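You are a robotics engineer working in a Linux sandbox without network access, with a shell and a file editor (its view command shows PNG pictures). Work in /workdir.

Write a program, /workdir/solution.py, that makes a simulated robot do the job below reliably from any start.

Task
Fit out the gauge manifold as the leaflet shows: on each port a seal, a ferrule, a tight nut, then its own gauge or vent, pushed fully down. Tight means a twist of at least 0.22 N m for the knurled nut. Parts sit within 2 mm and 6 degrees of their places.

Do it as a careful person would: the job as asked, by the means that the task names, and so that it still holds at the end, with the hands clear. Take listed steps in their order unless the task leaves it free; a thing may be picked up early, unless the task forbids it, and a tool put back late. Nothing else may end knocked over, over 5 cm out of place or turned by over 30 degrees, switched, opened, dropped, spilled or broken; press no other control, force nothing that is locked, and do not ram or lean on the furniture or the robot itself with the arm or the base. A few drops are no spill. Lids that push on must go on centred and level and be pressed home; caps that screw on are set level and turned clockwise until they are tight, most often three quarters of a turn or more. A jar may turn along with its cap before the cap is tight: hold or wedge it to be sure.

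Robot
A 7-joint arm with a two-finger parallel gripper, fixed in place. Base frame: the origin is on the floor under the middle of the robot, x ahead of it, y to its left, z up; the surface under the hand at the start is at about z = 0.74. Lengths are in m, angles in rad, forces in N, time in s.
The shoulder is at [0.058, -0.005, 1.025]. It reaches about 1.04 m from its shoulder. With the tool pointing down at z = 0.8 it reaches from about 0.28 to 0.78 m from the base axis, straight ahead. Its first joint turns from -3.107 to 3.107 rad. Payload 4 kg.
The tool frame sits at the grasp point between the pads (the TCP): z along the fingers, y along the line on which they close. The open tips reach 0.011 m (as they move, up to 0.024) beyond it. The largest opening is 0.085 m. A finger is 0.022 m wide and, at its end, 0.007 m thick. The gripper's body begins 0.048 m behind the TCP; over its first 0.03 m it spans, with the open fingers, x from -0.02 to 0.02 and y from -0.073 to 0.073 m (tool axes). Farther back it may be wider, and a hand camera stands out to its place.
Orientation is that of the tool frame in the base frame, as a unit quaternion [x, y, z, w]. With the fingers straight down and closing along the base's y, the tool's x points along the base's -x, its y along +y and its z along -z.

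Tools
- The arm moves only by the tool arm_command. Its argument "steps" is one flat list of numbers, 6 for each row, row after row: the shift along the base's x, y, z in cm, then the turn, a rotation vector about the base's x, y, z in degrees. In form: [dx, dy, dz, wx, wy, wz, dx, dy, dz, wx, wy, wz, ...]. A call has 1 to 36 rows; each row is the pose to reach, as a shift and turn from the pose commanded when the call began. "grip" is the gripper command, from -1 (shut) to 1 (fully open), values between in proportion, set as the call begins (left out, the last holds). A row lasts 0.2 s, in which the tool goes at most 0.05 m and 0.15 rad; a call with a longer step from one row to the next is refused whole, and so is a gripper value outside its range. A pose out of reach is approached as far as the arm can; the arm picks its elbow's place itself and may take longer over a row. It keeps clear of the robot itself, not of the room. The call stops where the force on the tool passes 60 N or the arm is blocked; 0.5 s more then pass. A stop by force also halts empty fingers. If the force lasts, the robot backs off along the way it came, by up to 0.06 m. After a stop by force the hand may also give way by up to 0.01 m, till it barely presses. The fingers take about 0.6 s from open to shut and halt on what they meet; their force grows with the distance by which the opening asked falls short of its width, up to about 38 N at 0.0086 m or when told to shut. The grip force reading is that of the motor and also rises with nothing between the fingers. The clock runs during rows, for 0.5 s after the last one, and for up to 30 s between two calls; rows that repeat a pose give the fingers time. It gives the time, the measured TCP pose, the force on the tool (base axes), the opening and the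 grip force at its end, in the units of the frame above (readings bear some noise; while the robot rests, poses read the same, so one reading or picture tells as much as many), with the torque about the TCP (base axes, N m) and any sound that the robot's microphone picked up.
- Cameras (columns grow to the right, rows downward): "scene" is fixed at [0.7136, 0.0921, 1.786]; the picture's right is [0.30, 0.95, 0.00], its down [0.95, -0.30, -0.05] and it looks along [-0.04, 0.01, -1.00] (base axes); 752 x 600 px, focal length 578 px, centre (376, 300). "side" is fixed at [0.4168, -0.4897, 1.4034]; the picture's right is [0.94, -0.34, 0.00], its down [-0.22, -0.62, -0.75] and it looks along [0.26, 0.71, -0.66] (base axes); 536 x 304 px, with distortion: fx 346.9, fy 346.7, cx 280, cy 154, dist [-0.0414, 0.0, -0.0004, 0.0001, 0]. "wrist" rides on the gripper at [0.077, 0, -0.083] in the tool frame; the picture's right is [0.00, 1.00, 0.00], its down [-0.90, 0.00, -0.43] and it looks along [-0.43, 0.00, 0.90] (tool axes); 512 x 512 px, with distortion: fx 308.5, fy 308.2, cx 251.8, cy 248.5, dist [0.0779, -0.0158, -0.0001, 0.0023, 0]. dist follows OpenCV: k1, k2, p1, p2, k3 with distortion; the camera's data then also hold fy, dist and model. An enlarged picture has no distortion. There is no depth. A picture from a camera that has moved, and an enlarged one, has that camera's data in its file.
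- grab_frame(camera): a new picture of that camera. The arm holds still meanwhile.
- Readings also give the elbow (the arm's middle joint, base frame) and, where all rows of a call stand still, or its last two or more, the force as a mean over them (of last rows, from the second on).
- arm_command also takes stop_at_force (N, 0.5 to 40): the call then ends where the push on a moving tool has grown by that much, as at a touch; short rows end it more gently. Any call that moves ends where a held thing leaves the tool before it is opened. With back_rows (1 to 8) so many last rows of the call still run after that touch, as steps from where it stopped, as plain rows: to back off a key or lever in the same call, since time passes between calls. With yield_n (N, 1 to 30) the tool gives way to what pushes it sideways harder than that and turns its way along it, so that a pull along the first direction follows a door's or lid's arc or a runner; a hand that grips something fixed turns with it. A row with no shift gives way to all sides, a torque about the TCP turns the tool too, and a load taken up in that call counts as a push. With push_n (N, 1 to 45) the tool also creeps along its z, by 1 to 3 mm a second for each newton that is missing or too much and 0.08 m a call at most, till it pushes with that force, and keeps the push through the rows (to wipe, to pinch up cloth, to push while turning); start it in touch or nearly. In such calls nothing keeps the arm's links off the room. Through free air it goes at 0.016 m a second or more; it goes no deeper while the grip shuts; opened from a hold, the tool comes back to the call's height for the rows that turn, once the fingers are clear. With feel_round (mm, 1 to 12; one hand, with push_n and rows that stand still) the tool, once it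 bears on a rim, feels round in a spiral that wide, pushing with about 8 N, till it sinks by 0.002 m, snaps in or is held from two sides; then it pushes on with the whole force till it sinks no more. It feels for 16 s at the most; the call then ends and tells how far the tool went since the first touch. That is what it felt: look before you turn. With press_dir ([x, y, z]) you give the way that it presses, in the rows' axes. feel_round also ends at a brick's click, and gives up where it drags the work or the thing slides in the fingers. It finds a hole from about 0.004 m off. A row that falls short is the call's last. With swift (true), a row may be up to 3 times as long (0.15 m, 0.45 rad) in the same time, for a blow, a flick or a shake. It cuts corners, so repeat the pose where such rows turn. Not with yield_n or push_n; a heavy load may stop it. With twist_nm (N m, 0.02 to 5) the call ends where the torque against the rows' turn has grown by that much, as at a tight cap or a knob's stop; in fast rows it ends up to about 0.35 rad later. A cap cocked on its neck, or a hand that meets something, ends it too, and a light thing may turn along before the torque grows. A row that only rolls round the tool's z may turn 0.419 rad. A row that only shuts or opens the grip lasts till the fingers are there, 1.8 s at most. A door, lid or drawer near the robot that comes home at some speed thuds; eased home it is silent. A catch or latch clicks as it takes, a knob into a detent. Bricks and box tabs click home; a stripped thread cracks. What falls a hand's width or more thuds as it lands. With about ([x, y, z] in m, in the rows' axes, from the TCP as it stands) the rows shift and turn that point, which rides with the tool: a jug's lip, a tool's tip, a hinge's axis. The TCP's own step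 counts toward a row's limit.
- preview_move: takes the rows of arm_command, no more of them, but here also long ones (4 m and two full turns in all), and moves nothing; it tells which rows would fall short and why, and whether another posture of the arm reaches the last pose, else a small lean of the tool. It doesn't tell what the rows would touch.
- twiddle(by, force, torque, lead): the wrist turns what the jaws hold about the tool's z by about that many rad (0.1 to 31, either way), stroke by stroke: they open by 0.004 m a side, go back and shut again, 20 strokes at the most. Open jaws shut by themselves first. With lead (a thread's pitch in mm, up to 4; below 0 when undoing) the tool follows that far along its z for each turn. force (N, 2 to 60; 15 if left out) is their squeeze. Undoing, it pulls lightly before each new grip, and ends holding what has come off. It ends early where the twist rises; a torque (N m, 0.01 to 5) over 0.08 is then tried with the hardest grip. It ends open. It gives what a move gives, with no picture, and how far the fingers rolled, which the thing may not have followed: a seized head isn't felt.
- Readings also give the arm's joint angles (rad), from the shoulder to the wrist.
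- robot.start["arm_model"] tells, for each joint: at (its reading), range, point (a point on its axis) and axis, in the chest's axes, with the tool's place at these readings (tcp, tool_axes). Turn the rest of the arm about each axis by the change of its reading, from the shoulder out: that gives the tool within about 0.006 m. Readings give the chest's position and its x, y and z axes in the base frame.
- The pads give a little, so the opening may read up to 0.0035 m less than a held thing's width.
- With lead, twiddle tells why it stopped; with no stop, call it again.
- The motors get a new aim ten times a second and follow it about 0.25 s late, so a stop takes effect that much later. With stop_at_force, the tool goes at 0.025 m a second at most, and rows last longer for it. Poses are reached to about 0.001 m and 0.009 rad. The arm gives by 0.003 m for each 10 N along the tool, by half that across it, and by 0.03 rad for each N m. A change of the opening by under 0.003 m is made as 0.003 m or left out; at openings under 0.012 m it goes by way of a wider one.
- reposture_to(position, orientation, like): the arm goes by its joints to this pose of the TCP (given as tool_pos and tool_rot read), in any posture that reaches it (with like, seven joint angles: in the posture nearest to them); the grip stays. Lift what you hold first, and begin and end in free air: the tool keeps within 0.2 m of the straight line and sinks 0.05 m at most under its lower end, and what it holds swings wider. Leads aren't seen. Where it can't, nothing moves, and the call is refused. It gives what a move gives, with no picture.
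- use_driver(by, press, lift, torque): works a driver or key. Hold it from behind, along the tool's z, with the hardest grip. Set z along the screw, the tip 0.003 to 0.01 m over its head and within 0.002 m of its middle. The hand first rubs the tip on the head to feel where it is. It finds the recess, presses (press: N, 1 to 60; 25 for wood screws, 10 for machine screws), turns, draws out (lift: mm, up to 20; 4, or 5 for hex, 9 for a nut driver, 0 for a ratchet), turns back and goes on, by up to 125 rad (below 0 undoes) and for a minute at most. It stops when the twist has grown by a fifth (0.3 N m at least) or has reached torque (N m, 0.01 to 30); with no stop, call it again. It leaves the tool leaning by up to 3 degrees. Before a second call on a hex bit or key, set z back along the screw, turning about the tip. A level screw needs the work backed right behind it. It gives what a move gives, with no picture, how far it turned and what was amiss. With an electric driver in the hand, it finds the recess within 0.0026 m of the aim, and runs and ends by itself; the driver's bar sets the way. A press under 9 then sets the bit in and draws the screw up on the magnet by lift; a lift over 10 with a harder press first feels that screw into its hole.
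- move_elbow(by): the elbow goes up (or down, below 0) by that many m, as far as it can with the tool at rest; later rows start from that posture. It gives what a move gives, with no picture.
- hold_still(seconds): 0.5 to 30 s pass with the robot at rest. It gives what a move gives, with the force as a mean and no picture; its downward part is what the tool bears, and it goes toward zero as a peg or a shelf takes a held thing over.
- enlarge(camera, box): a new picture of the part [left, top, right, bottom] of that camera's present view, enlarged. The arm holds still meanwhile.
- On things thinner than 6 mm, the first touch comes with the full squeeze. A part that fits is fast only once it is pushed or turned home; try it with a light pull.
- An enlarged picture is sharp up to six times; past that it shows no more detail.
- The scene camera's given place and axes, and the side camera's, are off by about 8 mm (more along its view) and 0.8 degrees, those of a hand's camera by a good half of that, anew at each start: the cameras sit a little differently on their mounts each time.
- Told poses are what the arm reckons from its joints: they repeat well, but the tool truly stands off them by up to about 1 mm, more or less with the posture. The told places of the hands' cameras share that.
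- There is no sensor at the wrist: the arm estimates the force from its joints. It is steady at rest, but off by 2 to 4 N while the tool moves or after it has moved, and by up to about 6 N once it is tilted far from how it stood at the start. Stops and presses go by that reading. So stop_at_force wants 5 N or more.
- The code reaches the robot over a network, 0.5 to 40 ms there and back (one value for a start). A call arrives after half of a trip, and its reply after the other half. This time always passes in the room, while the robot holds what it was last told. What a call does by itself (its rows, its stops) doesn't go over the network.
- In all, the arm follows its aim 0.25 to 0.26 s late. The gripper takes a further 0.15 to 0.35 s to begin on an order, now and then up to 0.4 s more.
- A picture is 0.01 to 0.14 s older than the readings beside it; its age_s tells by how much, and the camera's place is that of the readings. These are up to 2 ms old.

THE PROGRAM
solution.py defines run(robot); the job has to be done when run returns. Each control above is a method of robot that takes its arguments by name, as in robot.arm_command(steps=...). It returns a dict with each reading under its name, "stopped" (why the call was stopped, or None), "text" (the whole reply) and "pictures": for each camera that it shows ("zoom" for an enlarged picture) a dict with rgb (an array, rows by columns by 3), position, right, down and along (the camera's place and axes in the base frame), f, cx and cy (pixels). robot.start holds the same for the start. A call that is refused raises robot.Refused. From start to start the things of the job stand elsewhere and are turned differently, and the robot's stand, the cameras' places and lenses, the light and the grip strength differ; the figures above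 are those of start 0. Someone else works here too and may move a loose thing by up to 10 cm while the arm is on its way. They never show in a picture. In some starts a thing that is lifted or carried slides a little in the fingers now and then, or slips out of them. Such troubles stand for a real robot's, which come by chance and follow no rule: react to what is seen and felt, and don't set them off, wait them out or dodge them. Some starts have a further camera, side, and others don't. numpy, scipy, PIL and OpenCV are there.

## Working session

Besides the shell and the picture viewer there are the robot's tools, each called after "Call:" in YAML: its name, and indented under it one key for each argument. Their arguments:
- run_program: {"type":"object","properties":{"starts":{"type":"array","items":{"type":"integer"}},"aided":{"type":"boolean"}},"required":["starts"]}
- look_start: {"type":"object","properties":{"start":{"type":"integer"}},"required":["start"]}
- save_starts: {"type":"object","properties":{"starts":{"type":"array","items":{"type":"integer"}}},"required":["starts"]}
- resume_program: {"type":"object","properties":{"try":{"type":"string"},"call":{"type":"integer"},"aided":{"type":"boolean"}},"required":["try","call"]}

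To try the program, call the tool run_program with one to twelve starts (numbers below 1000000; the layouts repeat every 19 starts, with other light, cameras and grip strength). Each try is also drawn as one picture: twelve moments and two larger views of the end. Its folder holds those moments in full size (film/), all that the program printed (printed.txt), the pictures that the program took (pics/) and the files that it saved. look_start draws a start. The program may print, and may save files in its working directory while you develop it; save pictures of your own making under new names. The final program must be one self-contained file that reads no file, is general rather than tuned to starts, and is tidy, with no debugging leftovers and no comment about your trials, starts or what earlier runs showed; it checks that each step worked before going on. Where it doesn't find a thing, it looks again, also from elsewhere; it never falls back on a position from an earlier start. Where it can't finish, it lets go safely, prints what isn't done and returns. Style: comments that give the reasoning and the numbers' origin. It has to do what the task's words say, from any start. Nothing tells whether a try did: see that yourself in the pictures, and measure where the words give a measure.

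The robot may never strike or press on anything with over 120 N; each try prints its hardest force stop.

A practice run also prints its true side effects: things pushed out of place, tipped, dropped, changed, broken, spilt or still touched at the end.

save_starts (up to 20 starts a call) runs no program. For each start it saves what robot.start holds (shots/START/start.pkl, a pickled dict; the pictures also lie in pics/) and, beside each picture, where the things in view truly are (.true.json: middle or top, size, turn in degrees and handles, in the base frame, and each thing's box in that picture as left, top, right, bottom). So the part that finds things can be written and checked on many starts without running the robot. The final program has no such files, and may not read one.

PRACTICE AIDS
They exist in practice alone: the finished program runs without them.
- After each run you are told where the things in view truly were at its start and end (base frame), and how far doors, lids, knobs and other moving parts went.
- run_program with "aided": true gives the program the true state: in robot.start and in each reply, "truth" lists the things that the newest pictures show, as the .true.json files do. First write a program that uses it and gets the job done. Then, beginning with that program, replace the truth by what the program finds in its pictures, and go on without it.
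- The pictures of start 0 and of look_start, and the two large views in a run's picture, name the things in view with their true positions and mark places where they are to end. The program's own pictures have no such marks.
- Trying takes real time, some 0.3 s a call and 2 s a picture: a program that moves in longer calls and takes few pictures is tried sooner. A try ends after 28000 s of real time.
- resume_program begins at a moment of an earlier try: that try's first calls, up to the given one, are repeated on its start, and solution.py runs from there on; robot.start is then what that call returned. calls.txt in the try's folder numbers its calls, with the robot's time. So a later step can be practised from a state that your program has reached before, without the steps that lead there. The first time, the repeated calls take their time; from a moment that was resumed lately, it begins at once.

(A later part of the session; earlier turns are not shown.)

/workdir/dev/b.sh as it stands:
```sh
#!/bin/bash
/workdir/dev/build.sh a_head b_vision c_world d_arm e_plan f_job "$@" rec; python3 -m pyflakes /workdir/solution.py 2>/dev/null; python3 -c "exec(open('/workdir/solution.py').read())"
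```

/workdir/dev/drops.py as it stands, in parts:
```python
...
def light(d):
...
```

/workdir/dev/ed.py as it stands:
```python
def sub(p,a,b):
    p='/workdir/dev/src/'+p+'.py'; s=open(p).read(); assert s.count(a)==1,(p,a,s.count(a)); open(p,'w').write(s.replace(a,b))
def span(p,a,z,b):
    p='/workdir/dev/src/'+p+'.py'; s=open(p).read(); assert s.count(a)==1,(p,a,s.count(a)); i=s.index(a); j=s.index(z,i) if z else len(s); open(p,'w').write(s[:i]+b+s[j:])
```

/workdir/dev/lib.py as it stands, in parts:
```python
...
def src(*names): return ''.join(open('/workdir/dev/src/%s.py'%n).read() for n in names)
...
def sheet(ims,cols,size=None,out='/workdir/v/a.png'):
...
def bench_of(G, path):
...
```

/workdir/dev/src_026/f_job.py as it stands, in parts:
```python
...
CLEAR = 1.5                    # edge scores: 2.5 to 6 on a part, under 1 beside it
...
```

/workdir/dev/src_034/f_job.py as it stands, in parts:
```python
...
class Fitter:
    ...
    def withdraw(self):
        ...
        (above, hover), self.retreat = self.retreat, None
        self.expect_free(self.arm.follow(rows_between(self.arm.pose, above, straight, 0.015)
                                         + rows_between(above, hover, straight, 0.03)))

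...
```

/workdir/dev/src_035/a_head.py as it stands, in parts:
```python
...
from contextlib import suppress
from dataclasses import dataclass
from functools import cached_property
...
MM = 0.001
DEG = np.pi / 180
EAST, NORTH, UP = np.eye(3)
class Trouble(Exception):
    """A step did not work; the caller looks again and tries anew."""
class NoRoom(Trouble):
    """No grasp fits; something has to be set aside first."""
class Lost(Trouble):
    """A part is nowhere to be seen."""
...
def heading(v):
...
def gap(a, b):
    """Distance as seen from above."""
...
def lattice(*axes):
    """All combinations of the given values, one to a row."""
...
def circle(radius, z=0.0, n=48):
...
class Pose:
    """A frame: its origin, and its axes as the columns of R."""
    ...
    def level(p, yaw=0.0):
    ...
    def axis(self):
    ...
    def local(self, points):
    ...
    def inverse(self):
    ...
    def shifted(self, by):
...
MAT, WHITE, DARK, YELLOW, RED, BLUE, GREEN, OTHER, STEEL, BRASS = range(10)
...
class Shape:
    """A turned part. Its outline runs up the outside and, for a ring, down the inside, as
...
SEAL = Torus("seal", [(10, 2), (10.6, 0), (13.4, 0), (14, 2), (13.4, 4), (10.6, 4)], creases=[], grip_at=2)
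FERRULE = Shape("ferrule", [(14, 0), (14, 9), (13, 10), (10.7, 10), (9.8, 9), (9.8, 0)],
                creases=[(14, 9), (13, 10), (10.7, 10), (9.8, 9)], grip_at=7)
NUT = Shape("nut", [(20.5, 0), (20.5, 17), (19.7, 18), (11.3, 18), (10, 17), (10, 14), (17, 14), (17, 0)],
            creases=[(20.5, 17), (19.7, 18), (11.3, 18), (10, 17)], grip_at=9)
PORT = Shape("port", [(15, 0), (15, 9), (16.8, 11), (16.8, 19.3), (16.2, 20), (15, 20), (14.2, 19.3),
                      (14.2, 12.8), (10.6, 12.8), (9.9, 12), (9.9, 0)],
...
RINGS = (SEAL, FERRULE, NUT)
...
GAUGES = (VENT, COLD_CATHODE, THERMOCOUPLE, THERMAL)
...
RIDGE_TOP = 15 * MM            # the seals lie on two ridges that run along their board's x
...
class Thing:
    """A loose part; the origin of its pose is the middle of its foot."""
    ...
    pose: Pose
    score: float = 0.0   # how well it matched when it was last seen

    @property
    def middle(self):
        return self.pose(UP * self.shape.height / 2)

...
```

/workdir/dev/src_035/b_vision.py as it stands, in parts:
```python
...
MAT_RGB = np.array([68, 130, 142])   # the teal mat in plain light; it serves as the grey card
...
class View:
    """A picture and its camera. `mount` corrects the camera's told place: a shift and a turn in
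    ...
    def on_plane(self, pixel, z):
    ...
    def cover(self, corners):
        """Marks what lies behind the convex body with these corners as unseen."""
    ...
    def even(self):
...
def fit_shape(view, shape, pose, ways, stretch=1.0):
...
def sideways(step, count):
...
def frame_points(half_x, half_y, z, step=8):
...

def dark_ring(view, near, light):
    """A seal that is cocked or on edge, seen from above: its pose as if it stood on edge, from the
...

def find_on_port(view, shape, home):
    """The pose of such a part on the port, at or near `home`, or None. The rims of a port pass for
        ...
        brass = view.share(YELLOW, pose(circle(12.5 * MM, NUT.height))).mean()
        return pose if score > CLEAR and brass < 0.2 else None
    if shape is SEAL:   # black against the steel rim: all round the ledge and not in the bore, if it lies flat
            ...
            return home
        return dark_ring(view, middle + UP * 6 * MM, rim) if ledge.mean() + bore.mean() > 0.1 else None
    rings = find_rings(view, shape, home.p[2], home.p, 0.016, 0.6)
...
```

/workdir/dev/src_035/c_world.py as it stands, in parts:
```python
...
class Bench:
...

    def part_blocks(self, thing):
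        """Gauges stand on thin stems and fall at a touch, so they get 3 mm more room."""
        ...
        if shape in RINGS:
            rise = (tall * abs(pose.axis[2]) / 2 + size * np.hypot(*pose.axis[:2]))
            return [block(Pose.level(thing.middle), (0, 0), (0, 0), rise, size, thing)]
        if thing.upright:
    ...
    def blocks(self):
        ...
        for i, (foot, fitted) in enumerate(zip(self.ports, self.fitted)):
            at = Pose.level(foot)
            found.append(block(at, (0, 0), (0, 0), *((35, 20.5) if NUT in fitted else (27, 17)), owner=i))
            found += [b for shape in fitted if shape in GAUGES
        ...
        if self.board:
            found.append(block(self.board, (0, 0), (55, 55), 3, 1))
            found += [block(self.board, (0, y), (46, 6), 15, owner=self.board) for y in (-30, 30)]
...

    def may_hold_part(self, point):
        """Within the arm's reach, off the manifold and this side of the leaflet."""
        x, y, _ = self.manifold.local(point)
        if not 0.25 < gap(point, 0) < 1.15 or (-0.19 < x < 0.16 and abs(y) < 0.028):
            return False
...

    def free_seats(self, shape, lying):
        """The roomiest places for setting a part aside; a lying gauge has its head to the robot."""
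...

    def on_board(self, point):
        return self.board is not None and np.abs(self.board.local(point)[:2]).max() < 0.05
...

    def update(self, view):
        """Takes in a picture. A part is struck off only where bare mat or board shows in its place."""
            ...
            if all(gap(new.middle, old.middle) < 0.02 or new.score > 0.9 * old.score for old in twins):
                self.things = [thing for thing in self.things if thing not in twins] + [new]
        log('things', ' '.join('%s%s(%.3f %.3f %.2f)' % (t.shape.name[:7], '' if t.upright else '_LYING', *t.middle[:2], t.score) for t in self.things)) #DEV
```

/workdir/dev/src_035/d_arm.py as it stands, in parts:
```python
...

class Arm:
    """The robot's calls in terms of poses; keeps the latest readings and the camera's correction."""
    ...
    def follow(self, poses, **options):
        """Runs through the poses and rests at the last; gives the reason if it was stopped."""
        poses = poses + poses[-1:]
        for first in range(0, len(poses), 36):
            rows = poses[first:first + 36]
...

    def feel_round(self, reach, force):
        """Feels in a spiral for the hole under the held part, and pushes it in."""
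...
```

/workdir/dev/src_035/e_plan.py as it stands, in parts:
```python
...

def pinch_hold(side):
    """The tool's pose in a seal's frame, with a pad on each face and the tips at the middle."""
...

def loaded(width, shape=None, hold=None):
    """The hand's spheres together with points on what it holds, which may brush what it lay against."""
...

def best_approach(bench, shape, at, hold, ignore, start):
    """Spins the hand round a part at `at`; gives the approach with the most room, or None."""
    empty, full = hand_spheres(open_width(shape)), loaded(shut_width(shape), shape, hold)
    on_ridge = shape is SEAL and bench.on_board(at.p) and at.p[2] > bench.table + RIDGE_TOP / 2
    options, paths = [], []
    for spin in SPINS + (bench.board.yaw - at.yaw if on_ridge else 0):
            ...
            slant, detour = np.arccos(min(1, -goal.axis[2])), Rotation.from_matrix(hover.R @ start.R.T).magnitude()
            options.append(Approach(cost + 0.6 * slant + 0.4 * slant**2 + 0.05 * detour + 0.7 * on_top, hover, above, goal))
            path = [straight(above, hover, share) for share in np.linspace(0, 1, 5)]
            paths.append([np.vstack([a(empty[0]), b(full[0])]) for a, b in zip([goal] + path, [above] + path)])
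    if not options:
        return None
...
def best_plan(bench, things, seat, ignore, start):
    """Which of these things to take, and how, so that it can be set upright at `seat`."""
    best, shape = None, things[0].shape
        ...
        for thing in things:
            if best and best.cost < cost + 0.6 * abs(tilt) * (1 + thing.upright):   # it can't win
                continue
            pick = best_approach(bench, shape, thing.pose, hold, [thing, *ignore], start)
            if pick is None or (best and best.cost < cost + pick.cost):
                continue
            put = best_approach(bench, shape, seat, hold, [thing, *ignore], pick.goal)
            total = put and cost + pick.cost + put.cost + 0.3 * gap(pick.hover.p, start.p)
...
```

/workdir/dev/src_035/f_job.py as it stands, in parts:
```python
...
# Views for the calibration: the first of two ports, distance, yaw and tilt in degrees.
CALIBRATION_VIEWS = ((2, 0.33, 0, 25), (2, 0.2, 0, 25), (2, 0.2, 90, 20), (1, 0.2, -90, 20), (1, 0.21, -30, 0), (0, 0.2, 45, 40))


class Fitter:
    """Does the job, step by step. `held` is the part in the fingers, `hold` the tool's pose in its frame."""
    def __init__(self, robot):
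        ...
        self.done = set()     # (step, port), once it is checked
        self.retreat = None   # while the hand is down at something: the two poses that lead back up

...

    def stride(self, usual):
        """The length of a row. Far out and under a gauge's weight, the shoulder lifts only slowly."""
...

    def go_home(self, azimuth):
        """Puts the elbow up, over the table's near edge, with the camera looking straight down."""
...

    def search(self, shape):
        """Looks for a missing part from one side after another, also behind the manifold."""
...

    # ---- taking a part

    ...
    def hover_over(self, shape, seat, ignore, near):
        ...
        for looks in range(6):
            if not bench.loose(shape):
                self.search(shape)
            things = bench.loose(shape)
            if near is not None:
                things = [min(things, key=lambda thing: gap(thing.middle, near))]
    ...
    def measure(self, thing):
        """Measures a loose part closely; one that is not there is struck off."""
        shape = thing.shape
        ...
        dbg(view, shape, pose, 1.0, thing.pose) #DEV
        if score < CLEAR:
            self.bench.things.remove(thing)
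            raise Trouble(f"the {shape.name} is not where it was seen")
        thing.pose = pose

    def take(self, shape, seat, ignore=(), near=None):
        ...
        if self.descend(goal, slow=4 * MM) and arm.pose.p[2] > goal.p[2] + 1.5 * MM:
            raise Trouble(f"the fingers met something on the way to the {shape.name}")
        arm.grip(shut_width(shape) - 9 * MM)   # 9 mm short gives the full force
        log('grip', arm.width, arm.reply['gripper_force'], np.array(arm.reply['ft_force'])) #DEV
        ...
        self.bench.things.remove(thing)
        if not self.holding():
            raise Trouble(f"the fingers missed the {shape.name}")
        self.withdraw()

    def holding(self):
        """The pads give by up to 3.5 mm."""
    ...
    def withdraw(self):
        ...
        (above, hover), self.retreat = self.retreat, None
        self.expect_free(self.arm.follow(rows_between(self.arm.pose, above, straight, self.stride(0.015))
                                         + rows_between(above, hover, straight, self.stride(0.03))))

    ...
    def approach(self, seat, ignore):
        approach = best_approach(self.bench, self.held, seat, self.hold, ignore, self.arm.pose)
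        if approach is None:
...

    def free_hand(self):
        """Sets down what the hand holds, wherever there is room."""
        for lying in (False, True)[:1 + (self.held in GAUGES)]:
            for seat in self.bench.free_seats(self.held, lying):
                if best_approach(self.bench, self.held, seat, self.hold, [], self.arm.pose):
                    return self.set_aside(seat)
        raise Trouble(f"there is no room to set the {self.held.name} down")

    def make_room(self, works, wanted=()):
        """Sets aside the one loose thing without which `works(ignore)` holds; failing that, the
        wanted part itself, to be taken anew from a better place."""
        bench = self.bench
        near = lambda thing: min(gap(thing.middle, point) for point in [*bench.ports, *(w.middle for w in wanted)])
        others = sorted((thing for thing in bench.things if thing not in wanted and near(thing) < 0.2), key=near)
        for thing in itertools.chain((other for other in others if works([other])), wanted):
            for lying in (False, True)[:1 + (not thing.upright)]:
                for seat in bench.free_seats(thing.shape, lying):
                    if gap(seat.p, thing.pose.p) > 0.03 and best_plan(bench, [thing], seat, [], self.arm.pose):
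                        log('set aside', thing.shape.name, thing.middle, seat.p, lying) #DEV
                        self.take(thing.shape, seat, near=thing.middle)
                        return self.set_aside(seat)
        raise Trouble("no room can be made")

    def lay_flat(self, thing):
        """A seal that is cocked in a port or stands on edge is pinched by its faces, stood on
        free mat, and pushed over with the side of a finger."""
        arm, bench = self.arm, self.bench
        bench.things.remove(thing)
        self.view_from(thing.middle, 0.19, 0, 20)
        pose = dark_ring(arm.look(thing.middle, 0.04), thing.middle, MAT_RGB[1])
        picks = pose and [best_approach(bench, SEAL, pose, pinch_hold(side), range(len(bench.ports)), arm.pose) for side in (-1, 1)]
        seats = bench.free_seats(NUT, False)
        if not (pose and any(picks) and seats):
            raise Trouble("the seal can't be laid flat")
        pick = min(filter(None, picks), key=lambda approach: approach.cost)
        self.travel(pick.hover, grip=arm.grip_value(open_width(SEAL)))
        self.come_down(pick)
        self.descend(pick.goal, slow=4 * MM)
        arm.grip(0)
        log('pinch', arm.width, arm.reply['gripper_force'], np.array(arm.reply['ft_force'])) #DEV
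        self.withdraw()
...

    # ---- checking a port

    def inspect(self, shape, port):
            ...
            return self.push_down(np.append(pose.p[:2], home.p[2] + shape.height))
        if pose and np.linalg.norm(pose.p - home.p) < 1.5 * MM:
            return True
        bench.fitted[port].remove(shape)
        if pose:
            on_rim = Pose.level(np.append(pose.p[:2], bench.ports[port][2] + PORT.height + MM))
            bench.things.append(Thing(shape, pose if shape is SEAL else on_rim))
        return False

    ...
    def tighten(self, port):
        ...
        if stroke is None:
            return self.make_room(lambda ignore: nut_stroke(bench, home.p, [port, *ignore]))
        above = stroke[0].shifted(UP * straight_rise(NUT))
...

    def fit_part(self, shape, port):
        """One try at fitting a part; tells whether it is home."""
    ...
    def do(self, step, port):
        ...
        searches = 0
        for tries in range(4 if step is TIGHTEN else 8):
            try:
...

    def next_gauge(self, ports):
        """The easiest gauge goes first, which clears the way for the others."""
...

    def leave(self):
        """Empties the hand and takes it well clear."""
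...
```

View /workdir/runs/035_start36/p0027_zoom.jpg

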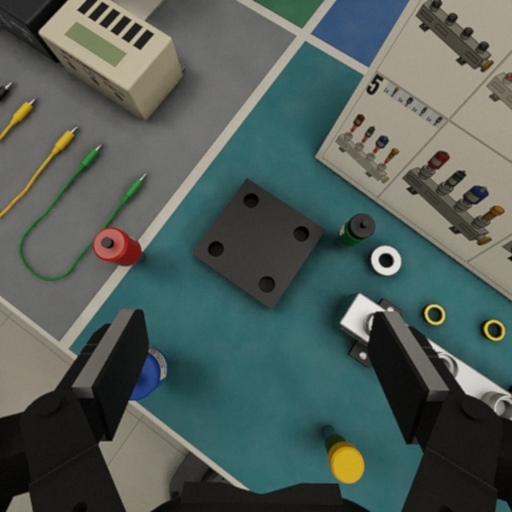

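```bash
cd /workdir; cat > /tmp/e.py <<'E'
import sys; sys.path.insert(0,'dev')
from ed import *
# ---- head
sub('a_head','''PORT = Shape("port",''','''UPENDED_NUT = Shape("upended nut", [(20.5, 0), (20.5, 17), (19.7, 18), (18, 18), (17, 17), (17, 4), (10, 4), (10, 0)],
                    creases=[(20.5, 17), (19.7, 18), (18, 18), (17, 17), (10, 4)])
PORT = Shape("port",''')
sub('a_head','''    score: float = 0.0   # how well it matched when it was last seen
''','''    score: float = 0.0    # how well it matched when it was last seen
    askew: bool = False   # a ring that may not lie flat, or the right way up, as its pose says
    steep: bool = False   # such a ring on its side; then its faces look along the y of its pose
''')
# ---- vision
span('b_vision','def dark_ring(','def find_on_port(','''def upended(view, pose):
    """Whether a nut there shows its open side."""
    up, down = (fit_shape(view, shape, pose, sideways(0.6 * MM, 10))[1] for shape in (NUT, UPENDED_NUT))
    log('polarity', up, down) #DEV
    return down > max(up, CLEAR)


def ring_patches(view, shape):
    """The rectangle round each patch of such a ring's colour: its middle, and half of each side."""
    mask = {SEAL: (view.colours != MAT) & (view.even[..., 1] < 0.4 * MAT_RGB[1]),
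            FERRULE: view.colours == YELLOW, NUT: np.isin(view.colours, (WHITE, DARK))}[shape]
    contours, _ = cv2.findContours((mask & (view.unseen == 0)).astype(np.uint8), cv2.RETR_LIST, cv2.CHAIN_APPROX_SIMPLE)
    boxes = [cv2.boxPoints(cv2.minAreaRect(contour)) for contour in contours if cv2.contourArea(contour, True) < -25]
    return [(box.mean(0), (box[1] - box[0]) / 2, (box[2] - box[1]) / 2) for box in boxes]


''')
sub('b_vision','''        return dark_ring(view, middle + UP * 6 * MM, rim) if ledge.mean() + bore.mean() > 0.1 else None''',
'''        return home.shifted(UP * 6 * MM) if ledge.mean() + bore.mean() > 0.1 else None''')
sub('b_vision','''        return pose if score > CLEAR and brass < 0.2 else None''','''        return pose if score > CLEAR and brass < 0.2 else None''')
# ---- world
sub('c_world','''            rise = (tall * abs(pose.axis[2]) / 2 + size * np.hypot(*pose.axis[:2]))
            return [block(Pose.level(thing.middle), (0, 0), (0, 0), rise, size, thing)]''',
'''            return [block(pose, (0, 0), (0, 0), 2 * size if thing.askew else tall, size, thing)]''')
sub('c_world','''    def part_blocks(self, thing):''','''    def missing(self):
        """The kind of each part that is neither on the manifold nor known to lie somewhere."""
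        return [shape for shape in GAUGES + RINGS for _ in range(self.wanted(shape) - len(self.loose(shape)))]

    def part_blocks(self, thing):''')
sub('c_world','''*((35, 20.5) if NUT in fitted else (27, 17)), owner=i))''','''*top, owner=i))''')
sub('c_world','''            at = Pose.level(foot)
            found.append''','''            at, top = Pose.level(foot), (35, 20.5) if NUT in fitted else (27 if FERRULE in fitted else 20, 17)
            found.append''')
sub('c_world','(55, 55), 3, 1))','(55, 55), 6, 1))')
span('c_world','    def free_seats(','    def on_board(','''    def free_seats(self, shape, lying=False):
        """The roomiest places for setting a part aside; lying, for each of four ways that it may point."""
        chosen = []
        for way in np.array([180, 90, -90, 0]) * DEG if lying else [None]:
            seats = [resting(shape, spot, self.table, bearing(spot) + way if lying else None) for spot in self.spots]
            rooms = self.clearance(np.array([part_corners(shape, seat) for seat in seats])) if seats else []
            apart = []
            for i in np.argsort(rooms)[::-1]:
                if rooms[i] > 15 * MM and all(gap(seats[i].p, other.p) > 0.07 for other in apart):
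                    apart.append(seats[i])
            chosen += enumerate(apart[:4])
        return [seat for _, seat in sorted(chosen, key=lambda ranked: ranked[0])]

    def cover_furniture(self, view, like=None):
        """Covers all of it, or only what has the colour of that kind of ring."""
        view.cover(box_corners(self.manifold, (-184, -21, 14), (-166, 21, 56)))
        if like in (None, NUT):
            view.cover(box_corners(self.manifold, (-184, -23, 0), (156, 23, 57)))
        for foot, fitted in zip(self.ports, self.fitted):
            if like in (None, NUT, *fitted):
                view.cover(box_corners(Pose.level(foot, self.manifold.yaw), (-19, -19, 0), (19, 19, 31)))
            for shape in set(fitted) & set(GAUGES):
                view.cover(part_corners(shape, Pose.level(foot)))
        for x, y in lattice([-99, 99], [-1, 1]) if like in (SEAL, NUT) else ():
            view.cover(box_corners(self.manifold, (x - 17, y * 24, 0), (x + 17, y * 65, 8)))
        if self.board and like is NUT:
            view.cover(box_corners(self.board, (-57, -57, 0), (57, 57, 7)))
        if self.rack and like is not FERRULE:
            view.cover(box_corners(self.rack, (-67, -67, 0), (67, 67, 31)))
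        if self.leaflet:
            face = self.leaflet(on_leaflet(frame_points(215, 152, 0, 10)))
            face = face[view.camera.local(face)[:, 2] > 0.02]
            if len(face):
                view.cover(face)

''')
sub('c_world','''    def update(self, view):''','''    def strays(self, view, shape):
        """Patches of a ring's colour and size that nothing known accounts for, as rings that are askew."""
        self.cover_furniture(view, like=shape)
        for thing in self.things:
            view.cover(part_corners(thing.shape, thing.pose))
        found = []
        for pixel, *sides in ring_patches(view, shape):
            # It rests on the first thing that the line of sight meets.
            line = np.linspace(view.camera.p, view.on_plane(pixel, self.table), 300)
            z = line[np.append(self.clearance(line[:-1, None], ignore=self.things) < 0, True).argmax(), 2]
            middle = view.on_plane(pixel, z + shape.radius / 2)
            short, long = sorted((view.on_plane(pixel + side, middle[2]) - middle for side in sides), key=np.linalg.norm)
            narrow, wide = np.linalg.norm([short, long], axis=1)
            if 0.7 < wide / shape.radius < 1.45 and narrow > 0.3 * shape.height and self.may_hold_part(middle, on_bar=True):
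                found.append(Thing(shape, Pose.level([*middle[:2], z], heading(long)), askew=True, steep=narrow < 0.8 * wide))
        log('strays', shape.name, [(t.pose.p, round(t.pose.yaw / DEG), t.steep) for t in found]) #DEV
        return found

    def update(self, view):''')
sub('c_world','''    def may_hold_part(self, point):
        """Within the arm's reach, off the manifold and this side of the leaflet."""
        x, y, _ = self.manifold.local(point)
        if not 0.25 < gap(point, 0) < 1.15 or (-0.19 < x < 0.16 and abs(y) < 0.028):''','''    def may_hold_part(self, point, on_bar=False):
        """Within the arm's reach, off the manifold and this side of the leaflet."""
        x, y, _ = self.manifold.local(point)
        if not 0.25 < gap(point, 0) < 1.15 or (-0.19 < x < 0.16 and abs(y) < 0.028 and not on_bar):''')
sub('c_world','''                self.things = [thing for thing in self.things if thing not in twins] + [new]''',
'''                new.askew = any(old.askew for old in twins)
                self.things = [thing for thing in self.things if thing not in twins] + [new]''')
# ---- arm
sub('d_arm','''class Arm:''','''def paced(start, poses):
    """Far out, the shoulder has little torque to spare and lifts only slowly; rows there are split."""
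    rows = []
    for a, b in zip([start] + poses, poses):
        most = 0.008 + 0.6 * max(0, 0.86 - gap(b.p, SHOULDER))
        count = max(1, int(np.ceil((posture(a)[1] - posture(b)[1]) / most)))
        rows += [straight(a, b, (i + 1) / count) for i in range(count)]
    return rows


class Arm:''')
span('d_arm','''        poses = poses + poses[-1:]
''','''    def feel_round''','''        poses = paced(self.pose, poses + poses[-1:])
        for first in range(0, len(poses), 36):
            rows = poses[first:first + 36]
            stopped = self.note(self.robot.arm_command(steps=self.steps(rows), **options), rows[-1])
            # If it is short, it lags and needs time; or, after a push, the commanded pose was not the measured one.
            for wait in (True, False):
                if not stopped and 6 * MM < np.linalg.norm(rows[-1].p - self.pose.p) < 25 * MM:
                    log('resync', wait, (self.pose.p - rows[-1].p) * 1000) #DEV
                    steps = [0] * 36 if wait else self.steps(rows[-1:] * 2)
                    stopped = self.note(self.robot.arm_command(steps=steps, **options), rows[-1])
            if stopped or np.linalg.norm(rows[-1].p - self.pose.p) > 8 * MM:
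                log('STOP', (self.pose.p - rows[-1].p) * 1000, len(rows), self.joints.round(2), posture(self.pose).round(2), self.reply['ft_force'], (stopped or self.reply['text'])[:70]) if 'stop_at_force' not in options else 0 #DEV
                return stopped or "the arm fell short"

''')
# ---- plan
span('e_plan','def pinch_hold(','def loaded(','')
sub('e_plan','''def best_approach(bench, shape, at, hold, ignore, start):
    """Spins the hand round a part at `at`; gives the approach with the most room, or None."""
    empty, full = hand_spheres(open_width(shape)), loaded(shut_width(shape), shape, hold)
    on_ridge = shape is SEAL and bench.on_board(at.p) and at.p[2] > bench.table + RIDGE_TOP / 2
''','''def best_approach(bench, thing, hold, ignore, start):
    """Spins the hand round a part; gives the approach with the most room, or None."""
    shape, at = thing.shape, thing.pose
    empty, full = hand_spheres(open_width(shape)), loaded(shut_width(shape), shape, hold)
    on_ridge = shape is SEAL and not thing.askew and bench.on_board(at.p) and at.p[2] > bench.table + RIDGE_TOP / 2
''')
sub('e_plan','''            options.append(Approach(cost + 0.6 * slant + 0.4 * slant**2 + 0.05 * detour + 0.7 * on_top, hover, above, goal))
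            path = [straight(above, hover, share) for share in np.linspace(0, 1, 5)]
            paths.append([np.vstack([a(empty[0]), b(full[0])]) for a, b in zip([goal] + path, [above] + path)])
''','''            cost += 0.6 * slant + 0.4 * slant**2 + 0.05 * detour + 0.7 * on_top + 3 * thing.steep * abs(np.sin(spin))
            options.append(Approach(cost, hover, above, goal))
            path = [straight(above, hover, share) for share in np.linspace(0, 1, 5)]
            paths.append([np.vstack([a(empty[0]), b(full[0])]) for a, b in zip([goal] + path, [above] + path)])
            if thing.askew:   # the fingers must not shut on what it lies on
                paths[-1].append(np.vstack([goal(hand_spheres(shut_width(shape))[0]), above(full[0])]))
''')
sub('e_plan','pick = best_approach(bench, shape, thing.pose, hold, [thing, *ignore], start)','pick = best_approach(bench, thing, hold, [thing, *ignore], start)')
sub('e_plan','put = best_approach(bench, shape, seat, hold, [thing, *ignore], pick.goal)','put = best_approach(bench, Thing(shape, seat), hold, [thing, *ignore], pick.goal)')
sub('e_plan','so that it can be set upright at `seat`.','so that it can be set down at `seat`.')
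sub('e_plan','0.6 * abs(tilt) * (1 + thing.upright):','0.6 * abs(tilt) * (thing.upright + (seat.axis[2] > 0.7)):')
# ---- job
span('f_job','    def stride(','    def go_home','')
sub('f_job','''        self.expect_free(self.arm.follow(rows_between(self.arm.pose, above, straight, self.stride(0.015))
                                         + rows_between(above, hover, straight, self.stride(0.03))))''',
'''        self.expect_free(self.arm.follow(rows_between(self.arm.pose, above, straight, 0.015)
                                         + rows_between(above, hover, straight, 0.03)))''')
sub('f_job','''        self.retreat = None   #''','''        self.missing = 0      # how many parts the last search left unaccounted for
        self.examined = []    # where rings that seemed askew have been looked at
        self.retreat = None   #''')
sub('f_job','''class Fitter:''','''# Where a search looks, in the manifold's frame, and its yaw in degrees; some views go behind the bar.
SEARCH_VIEWS = ((0, -0.06, 0), (-0.25, 0, 0), (0.3, 0, 0), (0, 0.15, 0), (-0.15, -0.1, 60), (0.15, -0.1, -60),
                (0.45, -0.1, 0), (0.3, 0.2, 0), (-0.3, 0.2, 0), (-0.4, -0.1, 0))


class Fitter:''')
sub('f_job','''(0, 0.2, 45, 40))

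''','''(0, 0.2, 45, 40))''')
span('f_job','    def search(','    # ---- taking a part','''    def search(self):
        """Looks from one side after another till all parts are accounted for: one that is not seen
        is also an obstacle that is not seen. For a ring that is still missing then, the stray patch
        that showed most often is worth a close look."""
        arm, bench, strays = self.arm, self.bench, []
        for x, y, yaw in SEARCH_VIEWS:
            if bench.missing():
                self.view_from(bench.manifold([x, y, 0]), 0.36, yaw, 22)
                bench.update(arm.look())
                strays += [stray for shape in set(bench.missing()) & set(RINGS) for stray in bench.strays(arm.look(), shape)]
        for shape in bench.missing():
            fresh = [stray for stray in strays if stray.shape is shape and all(gap(stray.middle, t.middle) > 0.02 for t in bench.things)
                     and sum(gap(stray.middle, point) < 0.02 for point in self.examined) < 2]
            bench.things += sorted(fresh, key=lambda a: sum(gap(a.middle, b.middle) < 0.015 for b in fresh))[-1:]
        self.missing = len(bench.missing())
        log('search', [s.name for s in bench.missing()], [(t.shape.name, t.middle) for t in bench.things if t.askew]) #DEV

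''')
sub('f_job','''            if not bench.loose(shape):
                self.search(shape)
            things = bench.loose(shape)
''','''            things = [thing for thing in bench.loose(shape) if not thing.askew]
            if not things:
                break
''')
sub('f_job','''        """Measures a loose part closely; one that is not there is struck off."""''','''        """Measures a loose part closely."""''')
sub('f_job','''        if score < CLEAR:
            self.bench.things.remove(thing)
            raise Trouble(f"the {shape.name} is not where it was seen")
        thing.pose = pose
''','''        if score < CLEAR or (shape is NUT and upended(view, pose)):
            self.doubt(thing)
            raise Trouble(f"the {shape.name} does not lie as it seemed to")
        thing.pose = pose

    def doubt(self, thing):
        """A gauge is struck off, to be found anew. A ring counts as askew, unless its place turns out bare."""
        thing.askew = True
        if thing.shape in GAUGES:
            self.bench.things.remove(thing)
''')
sub('f_job','''            raise Trouble(f"the fingers met something on the way to the {shape.name}")
''','''            self.doubt(thing)
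            raise Trouble(f"the fingers met something on the way to the {shape.name}")
''')
sub('f_job','''        self.bench.things.remove(thing)
        if not self.holding():
            raise Trouble(f"the fingers missed the {shape.name}")
''','''        if not self.holding():
            self.doubt(thing)
            raise Trouble(f"the fingers missed the {shape.name}")
        self.bench.things.remove(thing)
''')
sub('f_job','''        approach = best_approach(self.bench, self.held, seat, self.hold, ignore, self.arm.pose)''','''        approach = best_approach(self.bench, Thing(self.held, seat), self.hold, ignore, self.arm.pose)''')
span('f_job','    def free_hand(','    # ---- checking a port','''    def free_hand(self):
        """Sets down what the hand holds, wherever there is room."""
        for lying in (False, True)[:1 + (self.held in GAUGES)]:
            for seat in self.bench.free_seats(self.held, lying):
                if best_approach(self.bench, Thing(self.held, seat), self.hold, [], self.arm.pose):
                    return self.set_aside(seat)
        raise Trouble(f"there is no room to set the {self.held.name} down")

    def move_aside(self, thing, useful=lambda moved: True):
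        """Moves a part to free mat, standing if it can be; tells whether there was a useful place."""
        for lying in (False, True)[:1 + (not thing.upright)]:
            for seat in self.bench.free_seats(thing.shape, lying):
                if (gap(seat.p, thing.pose.p) > 0.03 and best_plan(self.bench, [thing], seat, [], self.arm.pose)
                        and useful(Thing(thing.shape, seat))):
                    log('set aside', thing.shape.name, thing.middle, seat.p, lying) #DEV
                    self.take(thing.shape, seat, near=thing.middle)
                    self.set_aside(seat)
                    return True

    def make_room(self, works, around):
        """Moves aside the one loose thing near these points without which `works(ignore)` holds."""
        def distance(thing):
            return min(gap(thing.middle, point) for point in around)

        near = sorted((thing for thing in self.bench.things if MM < distance(thing) < 0.2), key=distance)
        return any(works([thing]) and self.move_aside(thing) for thing in near)

    # ---- rings that have fallen

    def examine(self, thing):
        """Looks straight down on a ring that is askew; gives it as it lies, and whether it is upended."""
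        arm, bench, shape = self.arm, self.bench, thing.shape
        bench.things.remove(thing)
        self.examined.append(thing.middle)
        self.view_from(thing.middle, 0.19, 0, 20)
        strays = [stray for stray in bench.strays(arm.look(thing.middle, 0.06), shape) if gap(stray.middle, thing.middle) < 0.04]
        thing = min(strays, key=lambda stray: gap(stray.middle, thing.middle), default=thing)
        if shape is NUT and not thing.steep:   # on the board or on a port it has no patch of its own, but edges
            view = arm.look(thing.middle, 0.04)
            if upended(view, thing.pose):
                return thing, True
            strays = strays or fit_shape(view, NUT, thing.pose, sideways(0.6 * MM, 10))[1] > CLEAR
        if not strays:
            raise Trouble(f"there is no {shape.name} where one seemed to be")
        return thing, False

    def plan_righting(self, thing, flip):
        """The lowest grasp there is, if need be 7 mm off the ring's middle, away from what it leans on."""
        offsets = circle(7 * MM, n=12)
        away = offsets[self.bench.clearance((thing.pose(UP * 0.01) + offsets)[:, None]).argmax()]
        seats = self.bench.free_seats(thing.shape, lying=flip)[:8 if flip else 2]
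        for rise, offset, seat in itertools.product(np.arange(0, 16, 1.5) * MM, (0, away), seats):
            plan = best_plan(self.bench, [replace(thing, pose=thing.pose.shifted(UP * rise + offset))], seat, [], self.arm.pose)
            if plan:
                log('righting', thing.shape.name, thing.pose.p, 'steep', thing.steep, 'flip', flip, 'rise', rise * 1000, offset, 'tilt', plan.tilt / DEG, plan.higher, 'seat', seat.p) #DEV
                return plan, seat
        raise Trouble(f"there is no room to take the fallen {thing.shape.name}")

    def right(self, thing):
        """Takes a ring as it lies and sets it on free mat. One that is held by its faces then stands
        on its side, and is pushed over; an upended nut is stood on its side for that."""
        arm, shape = self.arm, thing.shape
        thing, flip = self.examine(thing)
        plan, seat = self.plan_righting(thing, flip)
        self.travel(plan.pick.hover, grip=arm.grip_value(open_width(shape)))
        self.come_down(plan.pick)
        self.descend(plan.pick.goal.shifted(-UP * 1.5 * MM), slow=6 * MM)
        if arm.grip(0) < MM:
            arm.grip(open_width(shape))
            raise Trouble(f"the fingers missed the fallen {shape.name}")
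        log('pinch', arm.width, arm.reply['gripper_force'], np.array(arm.reply['ft_force'])) #DEV
        by_faces = arm.width < shape.height + 3 * MM
        self.held, self.hold = shape, plan.thing.pose.inverse() * plan.pick.goal
        self.withdraw()
        approach = self.approach(seat, [])
        self.travel(approach.hover)
        self.come_down(approach)
        self.descend(approach.goal, slow=0.02)
        middle, faces = seat(UP * shape.height / 2), arm.pose.R[:, 1]
        self.let_go()
        if flip or by_faces:
            self.topple(shape, middle, faces if by_faces else seat.axis)
        self.look_about(middle)

    def topple(self, shape, middle, way):
        """Pushes a ring that stands on its side over that way, at three quarters of its height."""
        behind = np.append(middle[:2] - 0.03 * way[:2], self.bench.table + 1.5 * shape.radius + tip_length(0))
        start = Pose(behind, attitude(bearing(middle)))
        self.travel(start.shifted(UP * 0.03), grip=-1)
        if not self.descend(start):
            self.arm.move(start.shifted(way * 0.04), 0.006)

''')
sub('f_job','''        if pose and np.linalg.norm(pose.p - home.p) < 1.5 * MM:
            return True
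''','''        askew = shape is SEAL or (shape is NUT and upended(view, pose or home))
        if pose and np.linalg.norm(pose.p - home.p) < 1.5 * MM and not (shape is NUT and askew):
            return True
''')
sub('f_job','''        if pose:
            on_rim = Pose.level(np.append(pose.p[:2], bench.ports[port][2] + PORT.height + MM))
            bench.things.append(Thing(shape, pose if shape is SEAL else on_rim))
''','''        if pose or (shape is NUT and askew):
            on_rim = Pose.level(np.append((pose or home).p[:2], bench.ports[port][2] + PORT.height + MM))
            bench.things.append(Thing(shape, on_rim, askew=askew))
''')
sub('f_job','''            return self.make_room(lambda ignore: nut_stroke(bench, home.p, [port, *ignore]))''','''            self.make_room(lambda ignore: nut_stroke(bench, home.p, [port, *ignore]), [home.p])
            return False''')
span('f_job','    def fit_part(','    def do(','''    def fetch(self, shape, port):
        """Takes the part for a port, or else does one thing that leads up to that."""
        bench, seat = self.bench, self.seat(shape, port)
        if len(bench.missing()) > self.missing or not bench.loose(shape):
            self.search()
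        for thing in bench.things:
            if thing.askew:
                return self.right(thing)
        things = bench.loose(shape)
        if not things:
            raise Lost(f"no loose {shape.name} is to be seen")

        def plan(candidates, ignore):
            return best_plan(bench, candidates, seat, [port, *ignore], self.arm.pose)

        if plan(things, []):
            return self.take(shape, seat, [port], seat.p if any(gap(thing.middle, seat.p) < 0.02 for thing in things) else None)
        if (self.make_room(lambda ignore: plan(things, ignore), [seat.p, *(thing.middle for thing in things)])
                or any(self.move_aside(thing, lambda moved: plan([moved], [thing])) for thing in things)):
            return
        if shape in RINGS:
            return self.right(replace_by(things[0]))
        if things[0].upright or not self.move_aside(things[0]):
            raise NoRoom(f"there is no room to take the {shape.name}")

    def fit_part(self, shape, port):
        """One try at fitting a part; tells whether it is home."""
        bench = self.bench
        if self.held not in (None, shape):
            self.free_hand()
        if self.held is None:
            # A part that has slipped out and is nowhere to be seen may have fallen onto the port.
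            if shape not in bench.fitted[port] and shape in bench.missing():
                bench.fitted[port].append(shape)
            if shape in bench.fitted[port] and self.inspect(shape, port):
                return True
            if shape not in bench.fitted[port]:
                self.fetch(shape, port)
        if self.held:
            self.put(port)
            return self.inspect(shape, port)

''')
sub('f_job','return self.right(replace_by(things[0]))','return self.doubt(things[0])')
sub('f_job','4 if step is TIGHTEN else 8','4 if step is TIGHTEN else 12')
span('f_job','    def next_gauge(','    def leave(','''    def clear_ports(self):
        """A gauge that stands hard by a port would hinder the nut, and be boxed in by the other gauges."""
        for thing in [thing for shape in GAUGES for thing in self.bench.loose(shape) if thing.upright]:
            if gap(thing.middle, np.array(self.bench.ports)).min() < thing.shape.radius + 35 * MM:
                try:
                    self.move_aside(thing)
                except (Trouble, self.robot.Refused):
                    self.recover(set_down=True)

    def next_gauge(self, ports):
        """The easiest gauge goes first, which clears the way for the others."""
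        def cost(port):
            things = self.bench.loose(GAUGES[port])
            plan = things and best_plan(self.bench, things, self.seat(GAUGES[port], port), [port], self.arm.pose)
            return plan.cost if plan else np.inf

        return min(ports, key=cost)

    def work(self):
        if self.bench is None: #DEV1
            self.find_bench()
            if not any(self.calibrate() for _ in range(3)):
                raise Trouble("the ports are not seen clearly")
            self.survey()
            self.search()
        ports = list(range(len(GAUGES)))
        for shape, port in itertools.product((SEAL, FERRULE), ports):
            self.do(shape, port)
        self.clear_ports()
        for port, step in itertools.product(ports, (NUT, TIGHTEN)):
            self.do(step, port)
        while ports:
            port = self.next_gauge(ports)
            ports.remove(port)
            self.do(GAUGES[port], port)

''')
sub('a_head','from dataclasses import dataclass','from dataclasses import dataclass, replace')
E
python3 /tmp/e.py && dev/b.sh; sed -n '/def inspect/,/def push_down/p' dev/src/f_job.py; grep -n "CALIBRATION_VIEWS =" -A6 dev/src/f_job.py
```

```text
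    def inspect(self, shape, port):
        """Looks down on the port; tells whether the part is home there. A ring that lies askew
        counts as loose again."""
        bench = self.bench
        home = Pose.level(bench.ports[port] + UP * SEAT[shape])
        self.view_from(home(UP * shape.height), 0.19, 0, 20)
        view = self.arm.look(home(UP * shape.height), 0.04)
        pose = find_on_port(view, shape, home)
        dbg(view, shape, pose or home, 1.0, home) #DEV
        log('inspect', shape.name, pose and (pose.p - home.p) * 1000) #DEV
        if pose and shape in GAUGES:
            return self.push_down(np.append(pose.p[:2], home.p[2] + shape.height))
        askew = shape is SEAL or (shape is NUT and upended(view, pose or home))
        if pose and np.linalg.norm(pose.p - home.p) < 1.5 * MM and not (shape is NUT and askew):
            return True
        bench.fitted[port].remove(shape)
        if pose or (shape is NUT and askew):
            on_rim = Pose.level(np.append((pose or home).p[:2], bench.ports[port][2] + PORT.height + MM))
            bench.things.append(Thing(shape, on_rim, askew=askew))
        return False

    def push_down(self, top):
15:CALIBRATION_VIEWS = ((2, 0.33, 0, 25), (2, 0.2, 0, 25), (2, 0.2, 90, 20), (1, 0.2, -90, 20), (1, 0.21, -30, 0), (0, 0.2, 45, 40))
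16-# Where a search looks, in the manifold's frame, and its yaw in degrees; some views go behind the bar.
17-SEARCH_VIEWS = ((0, -0.06, 0), (-0.25, 0, 0), (0.3, 0, 0), (0, 0.15, 0), (-0.15, -0.1, 60), (0.15, -0.1, -60),
18-                (0.45, -0.1, 0), (0.3, 0.2, 0), (-0.3, 0.2, 0), (-0.4, -0.1, 0))
19-
20-
21-class Fitter:
```

```bash
cd /workdir; cat > /tmp/e.py <<'E'
import sys; sys.path.insert(0,'dev')
from ed import *
span('f_job','''        if pose and shape in GAUGES:
''','''    def push_down''','''        if pose and shape in GAUGES:
            return self.push_down(np.append(pose.p[:2], home.p[2] + shape.height))
        wrong_way_up = pose and shape is NUT and upended(view, pose)
        if pose and np.linalg.norm(pose.p - home.p) < 1.5 * MM and not wrong_way_up:
            return True
        bench.fitted[port].remove(shape)
        if pose:
            on_rim = Pose.level(np.append(pose.p[:2], bench.ports[port][2] + PORT.height + MM))
            bench.things.append(Thing(shape, on_rim, askew=shape is SEAL or wrong_way_up))
        return False

''')
span('f_job','''        things = bench.loose(shape)
        if not things:
            raise Lost''','''        if (self.make_room''','''        if not bench.loose(shape):
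            raise Lost(f"no loose {shape.name} is to be seen")
        with suppress(NoRoom):   # one that lies on the port's rim has to be the one
            return self.take(shape, seat, [port], seat.p if any(gap(t.middle, seat.p) < 0.02 for t in bench.loose(shape)) else None)
        things = bench.loose(shape)

        def plan(candidates, ignore):
            return best_plan(bench, candidates, seat, [port, *ignore], self.arm.pose)

''')
E
python3 /tmp/e.py && dev/b.sh
cat > dev/t15.py <<'E'
import sys; sys.path.insert(0,'dev')
from t14 import *
exec(src('a_head','b_vision','c_world','d_arm','e_plan'))
def log(*a):
    if a[0]=='polarity': print('   ',*a)
N={s.name:s for s in RINGS}
def view_at(run,R,n,mount,gain=None):
    last=[o for _,_,o in R[:n] if o.get('tool_pos') is not None][-1]
    p=dict(R[n][2]['pictures']['zoom']); p['rgb']=cv2.imread(f'runs/{run}/'+p['rgb'])[:,:,::-1]
    v=View(p,mount,gain); pose=Pose(np.array(last['tool_pos']),Rotation.from_quat(last['tool_rot']).as_matrix())
    for body in hand_bodies(last['width']+2*MM): v.cover(pose(body))
    return v
if __name__=='__main__':
  for k,(run,n,name,T,aim) in enumerate(fallen()):
    R=light(run); b,mount=bench_of(globals(),f'runs/{run}/state_{n-2:04d}.txt'); c=np.array(T['centre'])
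    w=view_at(run,R,n-2,mount); v=view_at(run,R,n,mount,w.gain)
    print(k,name,c,T['tilt'],T['yaw'])
    for tag,u in (('wide',w),('close',v)):
        S=b.strays(u,N[name]); print('   ',tag,[((s.pose.p-[c[0],c[1],0.74])*1000,round(s.pose.yaw/DEG),s.steep) for s in S])
    if name=='nut': upended(view_at(run,R,n,mount),Pose.level([c[0],c[1],0.74]))
E
python3 dev/t15.py
```

```text
0 seal [ 0.595 -0.147  0.756] 43 -144.0
    wide [(array([-24.131, 114.321,  54.919]), 177, np.True_)]
    close [(array([-0.594, -0.806,  5.851]), 164, np.True_)]
1 ferrule [0.67  0.289 0.753] 90 122.0
    wide [(array([ 2.084, -1.014,  0.003]), -68, np.True_)]
    close []
2 nut [ 0.482 -0.101  0.749] 0 -35.0
    wide [(array([-1.545, -1.612,  0.003]), 166, np.False_)]
    close [(array([-1.297, -0.837,  0.003]), 166, np.False_)]
    polarity 5.254362 2.9075928
3 ferrule [0.727 0.01  0.745] 0 135.0
    wide [(array([ 0.742, -0.75 ,  0.003]), 173, np.False_)]
    close [(array([ 0.348, -0.513,  0.003]), -90, np.False_)]
4 nut [0.505 0.132 0.749] 0 -121.0
    wide [(array([-111.162, -160.458,    0.003]), 0, np.True_), (array([-172.548,  267.475,    0.003]), -69, np.True_), (array([-2.075, -2.064,  0.003]), -69, np.False_)]
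    close [(array([-1.482, -0.296,  0.003]), -157, np.False_)]
    polarity 5.3146663 2.8829823
5 ferrule [0.493 0.081 0.745] 0 142.0
    wide [(array([-0.47 , -0.838,  0.003]), -81, np.False_), (array([180.354, 210.934,   0.003]), -145, np.False_)]
    close [(array([-0.253, -0.64 ,  0.003]), -125, np.False_)]
6 nut [0.604 0.296 0.749] 0 -31.0
    wide [(array([-130.387, -239.902,    0.003]), -130, np.True_), (array([82.434, -2.896,  0.003]), 27, np.True_)]
    close []
    polarity 5.486392 2.755898
7 seal [ 0.699 -0.124  0.748] 0 -102.0
    wide [(array([-248.666,  221.926,   -0.054]), 179, np.True_)]
    close [(array([ 0.899, -0.436,  5.73 ]), -115, np.False_)]
8 seal [ 0.632 -0.157  0.748] 0 -134.0
    wide []
    close [(array([0.952, 0.374, 5.504]), 164, np.False_)]
9 seal [0.547 0.317 0.742] 0 58.0
    wide [(array([ 28.089, -80.66 ,  69.376]), 25, np.True_), (array([-1.992,  0.375,  0.091]), -90, np.True_)]
    close [(array([-0.067,  0.377,  0.091]), -90, np.False_)]
10 ferrule [ 0.674 -0.051  0.751] 0 82.0
    wide [(array([-0.484,  0.894,  4.956]), 8, np.False_)]
    close [(array([-0.276,  1.709,  5.909]), -175, np.False_)]
11 ferrule [0.506 0.114 0.745] 0 -103.0
    wide [(array([-1.13 , -0.249,  0.091]), -76, np.False_), (array([ 167.684, -163.715,    4.948]), 5, np.False_)]
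    close [(array([-1.136,  0.157,  0.091]), -165, np.False_)]
```

```bash
cd /workdir; cat > /tmp/e.py <<'E'
import sys; sys.path.insert(0,'dev')
from ed import *
sub('b_vision','''    mask = {SEAL: (view.colours != MAT) & (view.even[..., 1] < 0.4 * MAT_RGB[1]),
''','''    green = view.even[..., 1]
    mask = {SEAL: (view.colours != MAT) & (green < 0.55 * cv2.GaussianBlur(green, (0, 0), 0.03 * view.f)),
''')
sub('c_world','if 0.7 < wide / shape.radius','if 0.6 < wide / shape.radius')
E
python3 /tmp/e.py; python3 dev/t15.py | grep -v polar | cut -c1-200; cat > /tmp/q.py <<'E'
import sys; sys.path.insert(0,'dev')
from t15 import *
ims=[]
F=fallen()
for k in (0,1,4,6):
    run,n,name,T,aim=F[k]
    R=light(run); b,mount=bench_of(globals(),f'runs/{run}/state_{n-2:04d}.txt'); c=np.array(T['centre'])
    w=view_at(run,R,n-2,mount); v=view_at(run,R,n,mount,w.gain)
    for u in (w,v):
        S=b.strays(u,N[name]); im=bgr(u); im[u.unseen>0]//=2
        for p,a,c in ring_patches(u,N[name]): cv2.polylines(im,[np.int32([p+a+c,p+a-c,p-a-c,p-a+c])],True,(0,0,255),1)
        ims.append(im)
sheet(ims,4,400)
E
python3 /tmp/q.py
```

```text
0 seal [ 0.595 -0.147  0.756] 43 -144.0
    wide [(array([-251.029,  -88.644,    0.003]), -37, np.True_), (array([ 16.316, 260.971,   0.003]), -92, np.True_), (array([-24.15 , 114.248,  54.919]), 176, np.True_), (array([-1.41 , -1.234,  4.8
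    close [(array([-0.626, -0.919,  5.851]), 164, np.True_)]
1 ferrule [0.67  0.289 0.753] 90 122.0
    wide [(array([ 2.084, -1.014,  0.003]), -68, np.True_)]
    close [(array([ 0.935, -2.813,  0.003]), -57, np.True_)]
2 nut [ 0.482 -0.101  0.749] 0 -35.0
    wide [(array([-1.545, -1.612,  0.003]), 166, np.False_)]
    close [(array([-1.297, -0.837,  0.003]), 166, np.False_)]
3 ferrule [0.727 0.01  0.745] 0 135.0
    wide [(array([ 0.742, -0.75 ,  0.003]), 173, np.False_)]
    close [(array([ 0.348, -0.513,  0.003]), -90, np.False_)]
4 nut [0.505 0.132 0.749] 0 -121.0
    wide [(array([-111.162, -160.458,    0.003]), 0, np.True_), (array([-172.548,  267.475,    0.003]), -69, np.True_), (array([-2.075, -2.064,  0.003]), -69, np.False_)]
    close [(array([-1.482, -0.296,  0.003]), -157, np.False_)]
5 ferrule [0.493 0.081 0.745] 0 142.0
    wide [(array([-0.47 , -0.838,  0.003]), -81, np.False_), (array([180.354, 210.934,   0.003]), -145, np.False_)]
    close [(array([-0.253, -0.64 ,  0.003]), -125, np.False_)]
6 nut [0.604 0.296 0.749] 0 -31.0
    wide [(array([-130.387, -239.902,    0.003]), -130, np.True_), (array([82.434, -2.896,  0.003]), 27, np.True_)]
    close []
7 seal [ 0.699 -0.124  0.748] 0 -102.0
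    wide [(array([-249.253,  221.941,   -0.054]), 179, np.True_), (array([0.543, 0.056, 4.79 ]), 169, np.False_)]
    close [(array([ 0.902, -0.448,  5.73 ]), -114, np.False_)]
8 seal [ 0.632 -0.157  0.748] 0 -134.0
    wide [(array([-288.11 ,   30.927,   -0.081]), 172, np.True_), (array([-0.107,  0.424,  5.826]), -152, np.False_), (array([36.559, 52.509, 55.441]), -158, np.True_)]
    close [(array([1.058, 0.344, 5.504]), -151, np.False_)]
9 seal [0.547 0.317 0.742] 0 58.0
    wide [(array([ 28.06 , -80.612,  69.376]), 25, np.True_), (array([-1.836,  0.376,  0.091]), -90, np.True_)]
    close [(array([0.189, 0.179, 0.091]), -87, np.False_), (array([29.961, -6.98 , 75.689]), -140, np.True_)]
10 ferrule [ 0.674 -0.051  0.751] 0 82.0
    wide [(array([-0.484,  0.894,  4.956]), 8, np.False_)]
    close [(array([-0.276,  1.709,  5.909]), -175, np.False_)]
11 ferrule [0.506 0.114 0.745] 0 -103.0
    wide [(array([-1.13 , -0.249,  0.091]), -76, np.False_), (array([ 167.684, -163.715,    4.948]), 5, np.False_)]
    close [(array([-1.136,  0.157,  0.091]), -165, np.False_)]
```

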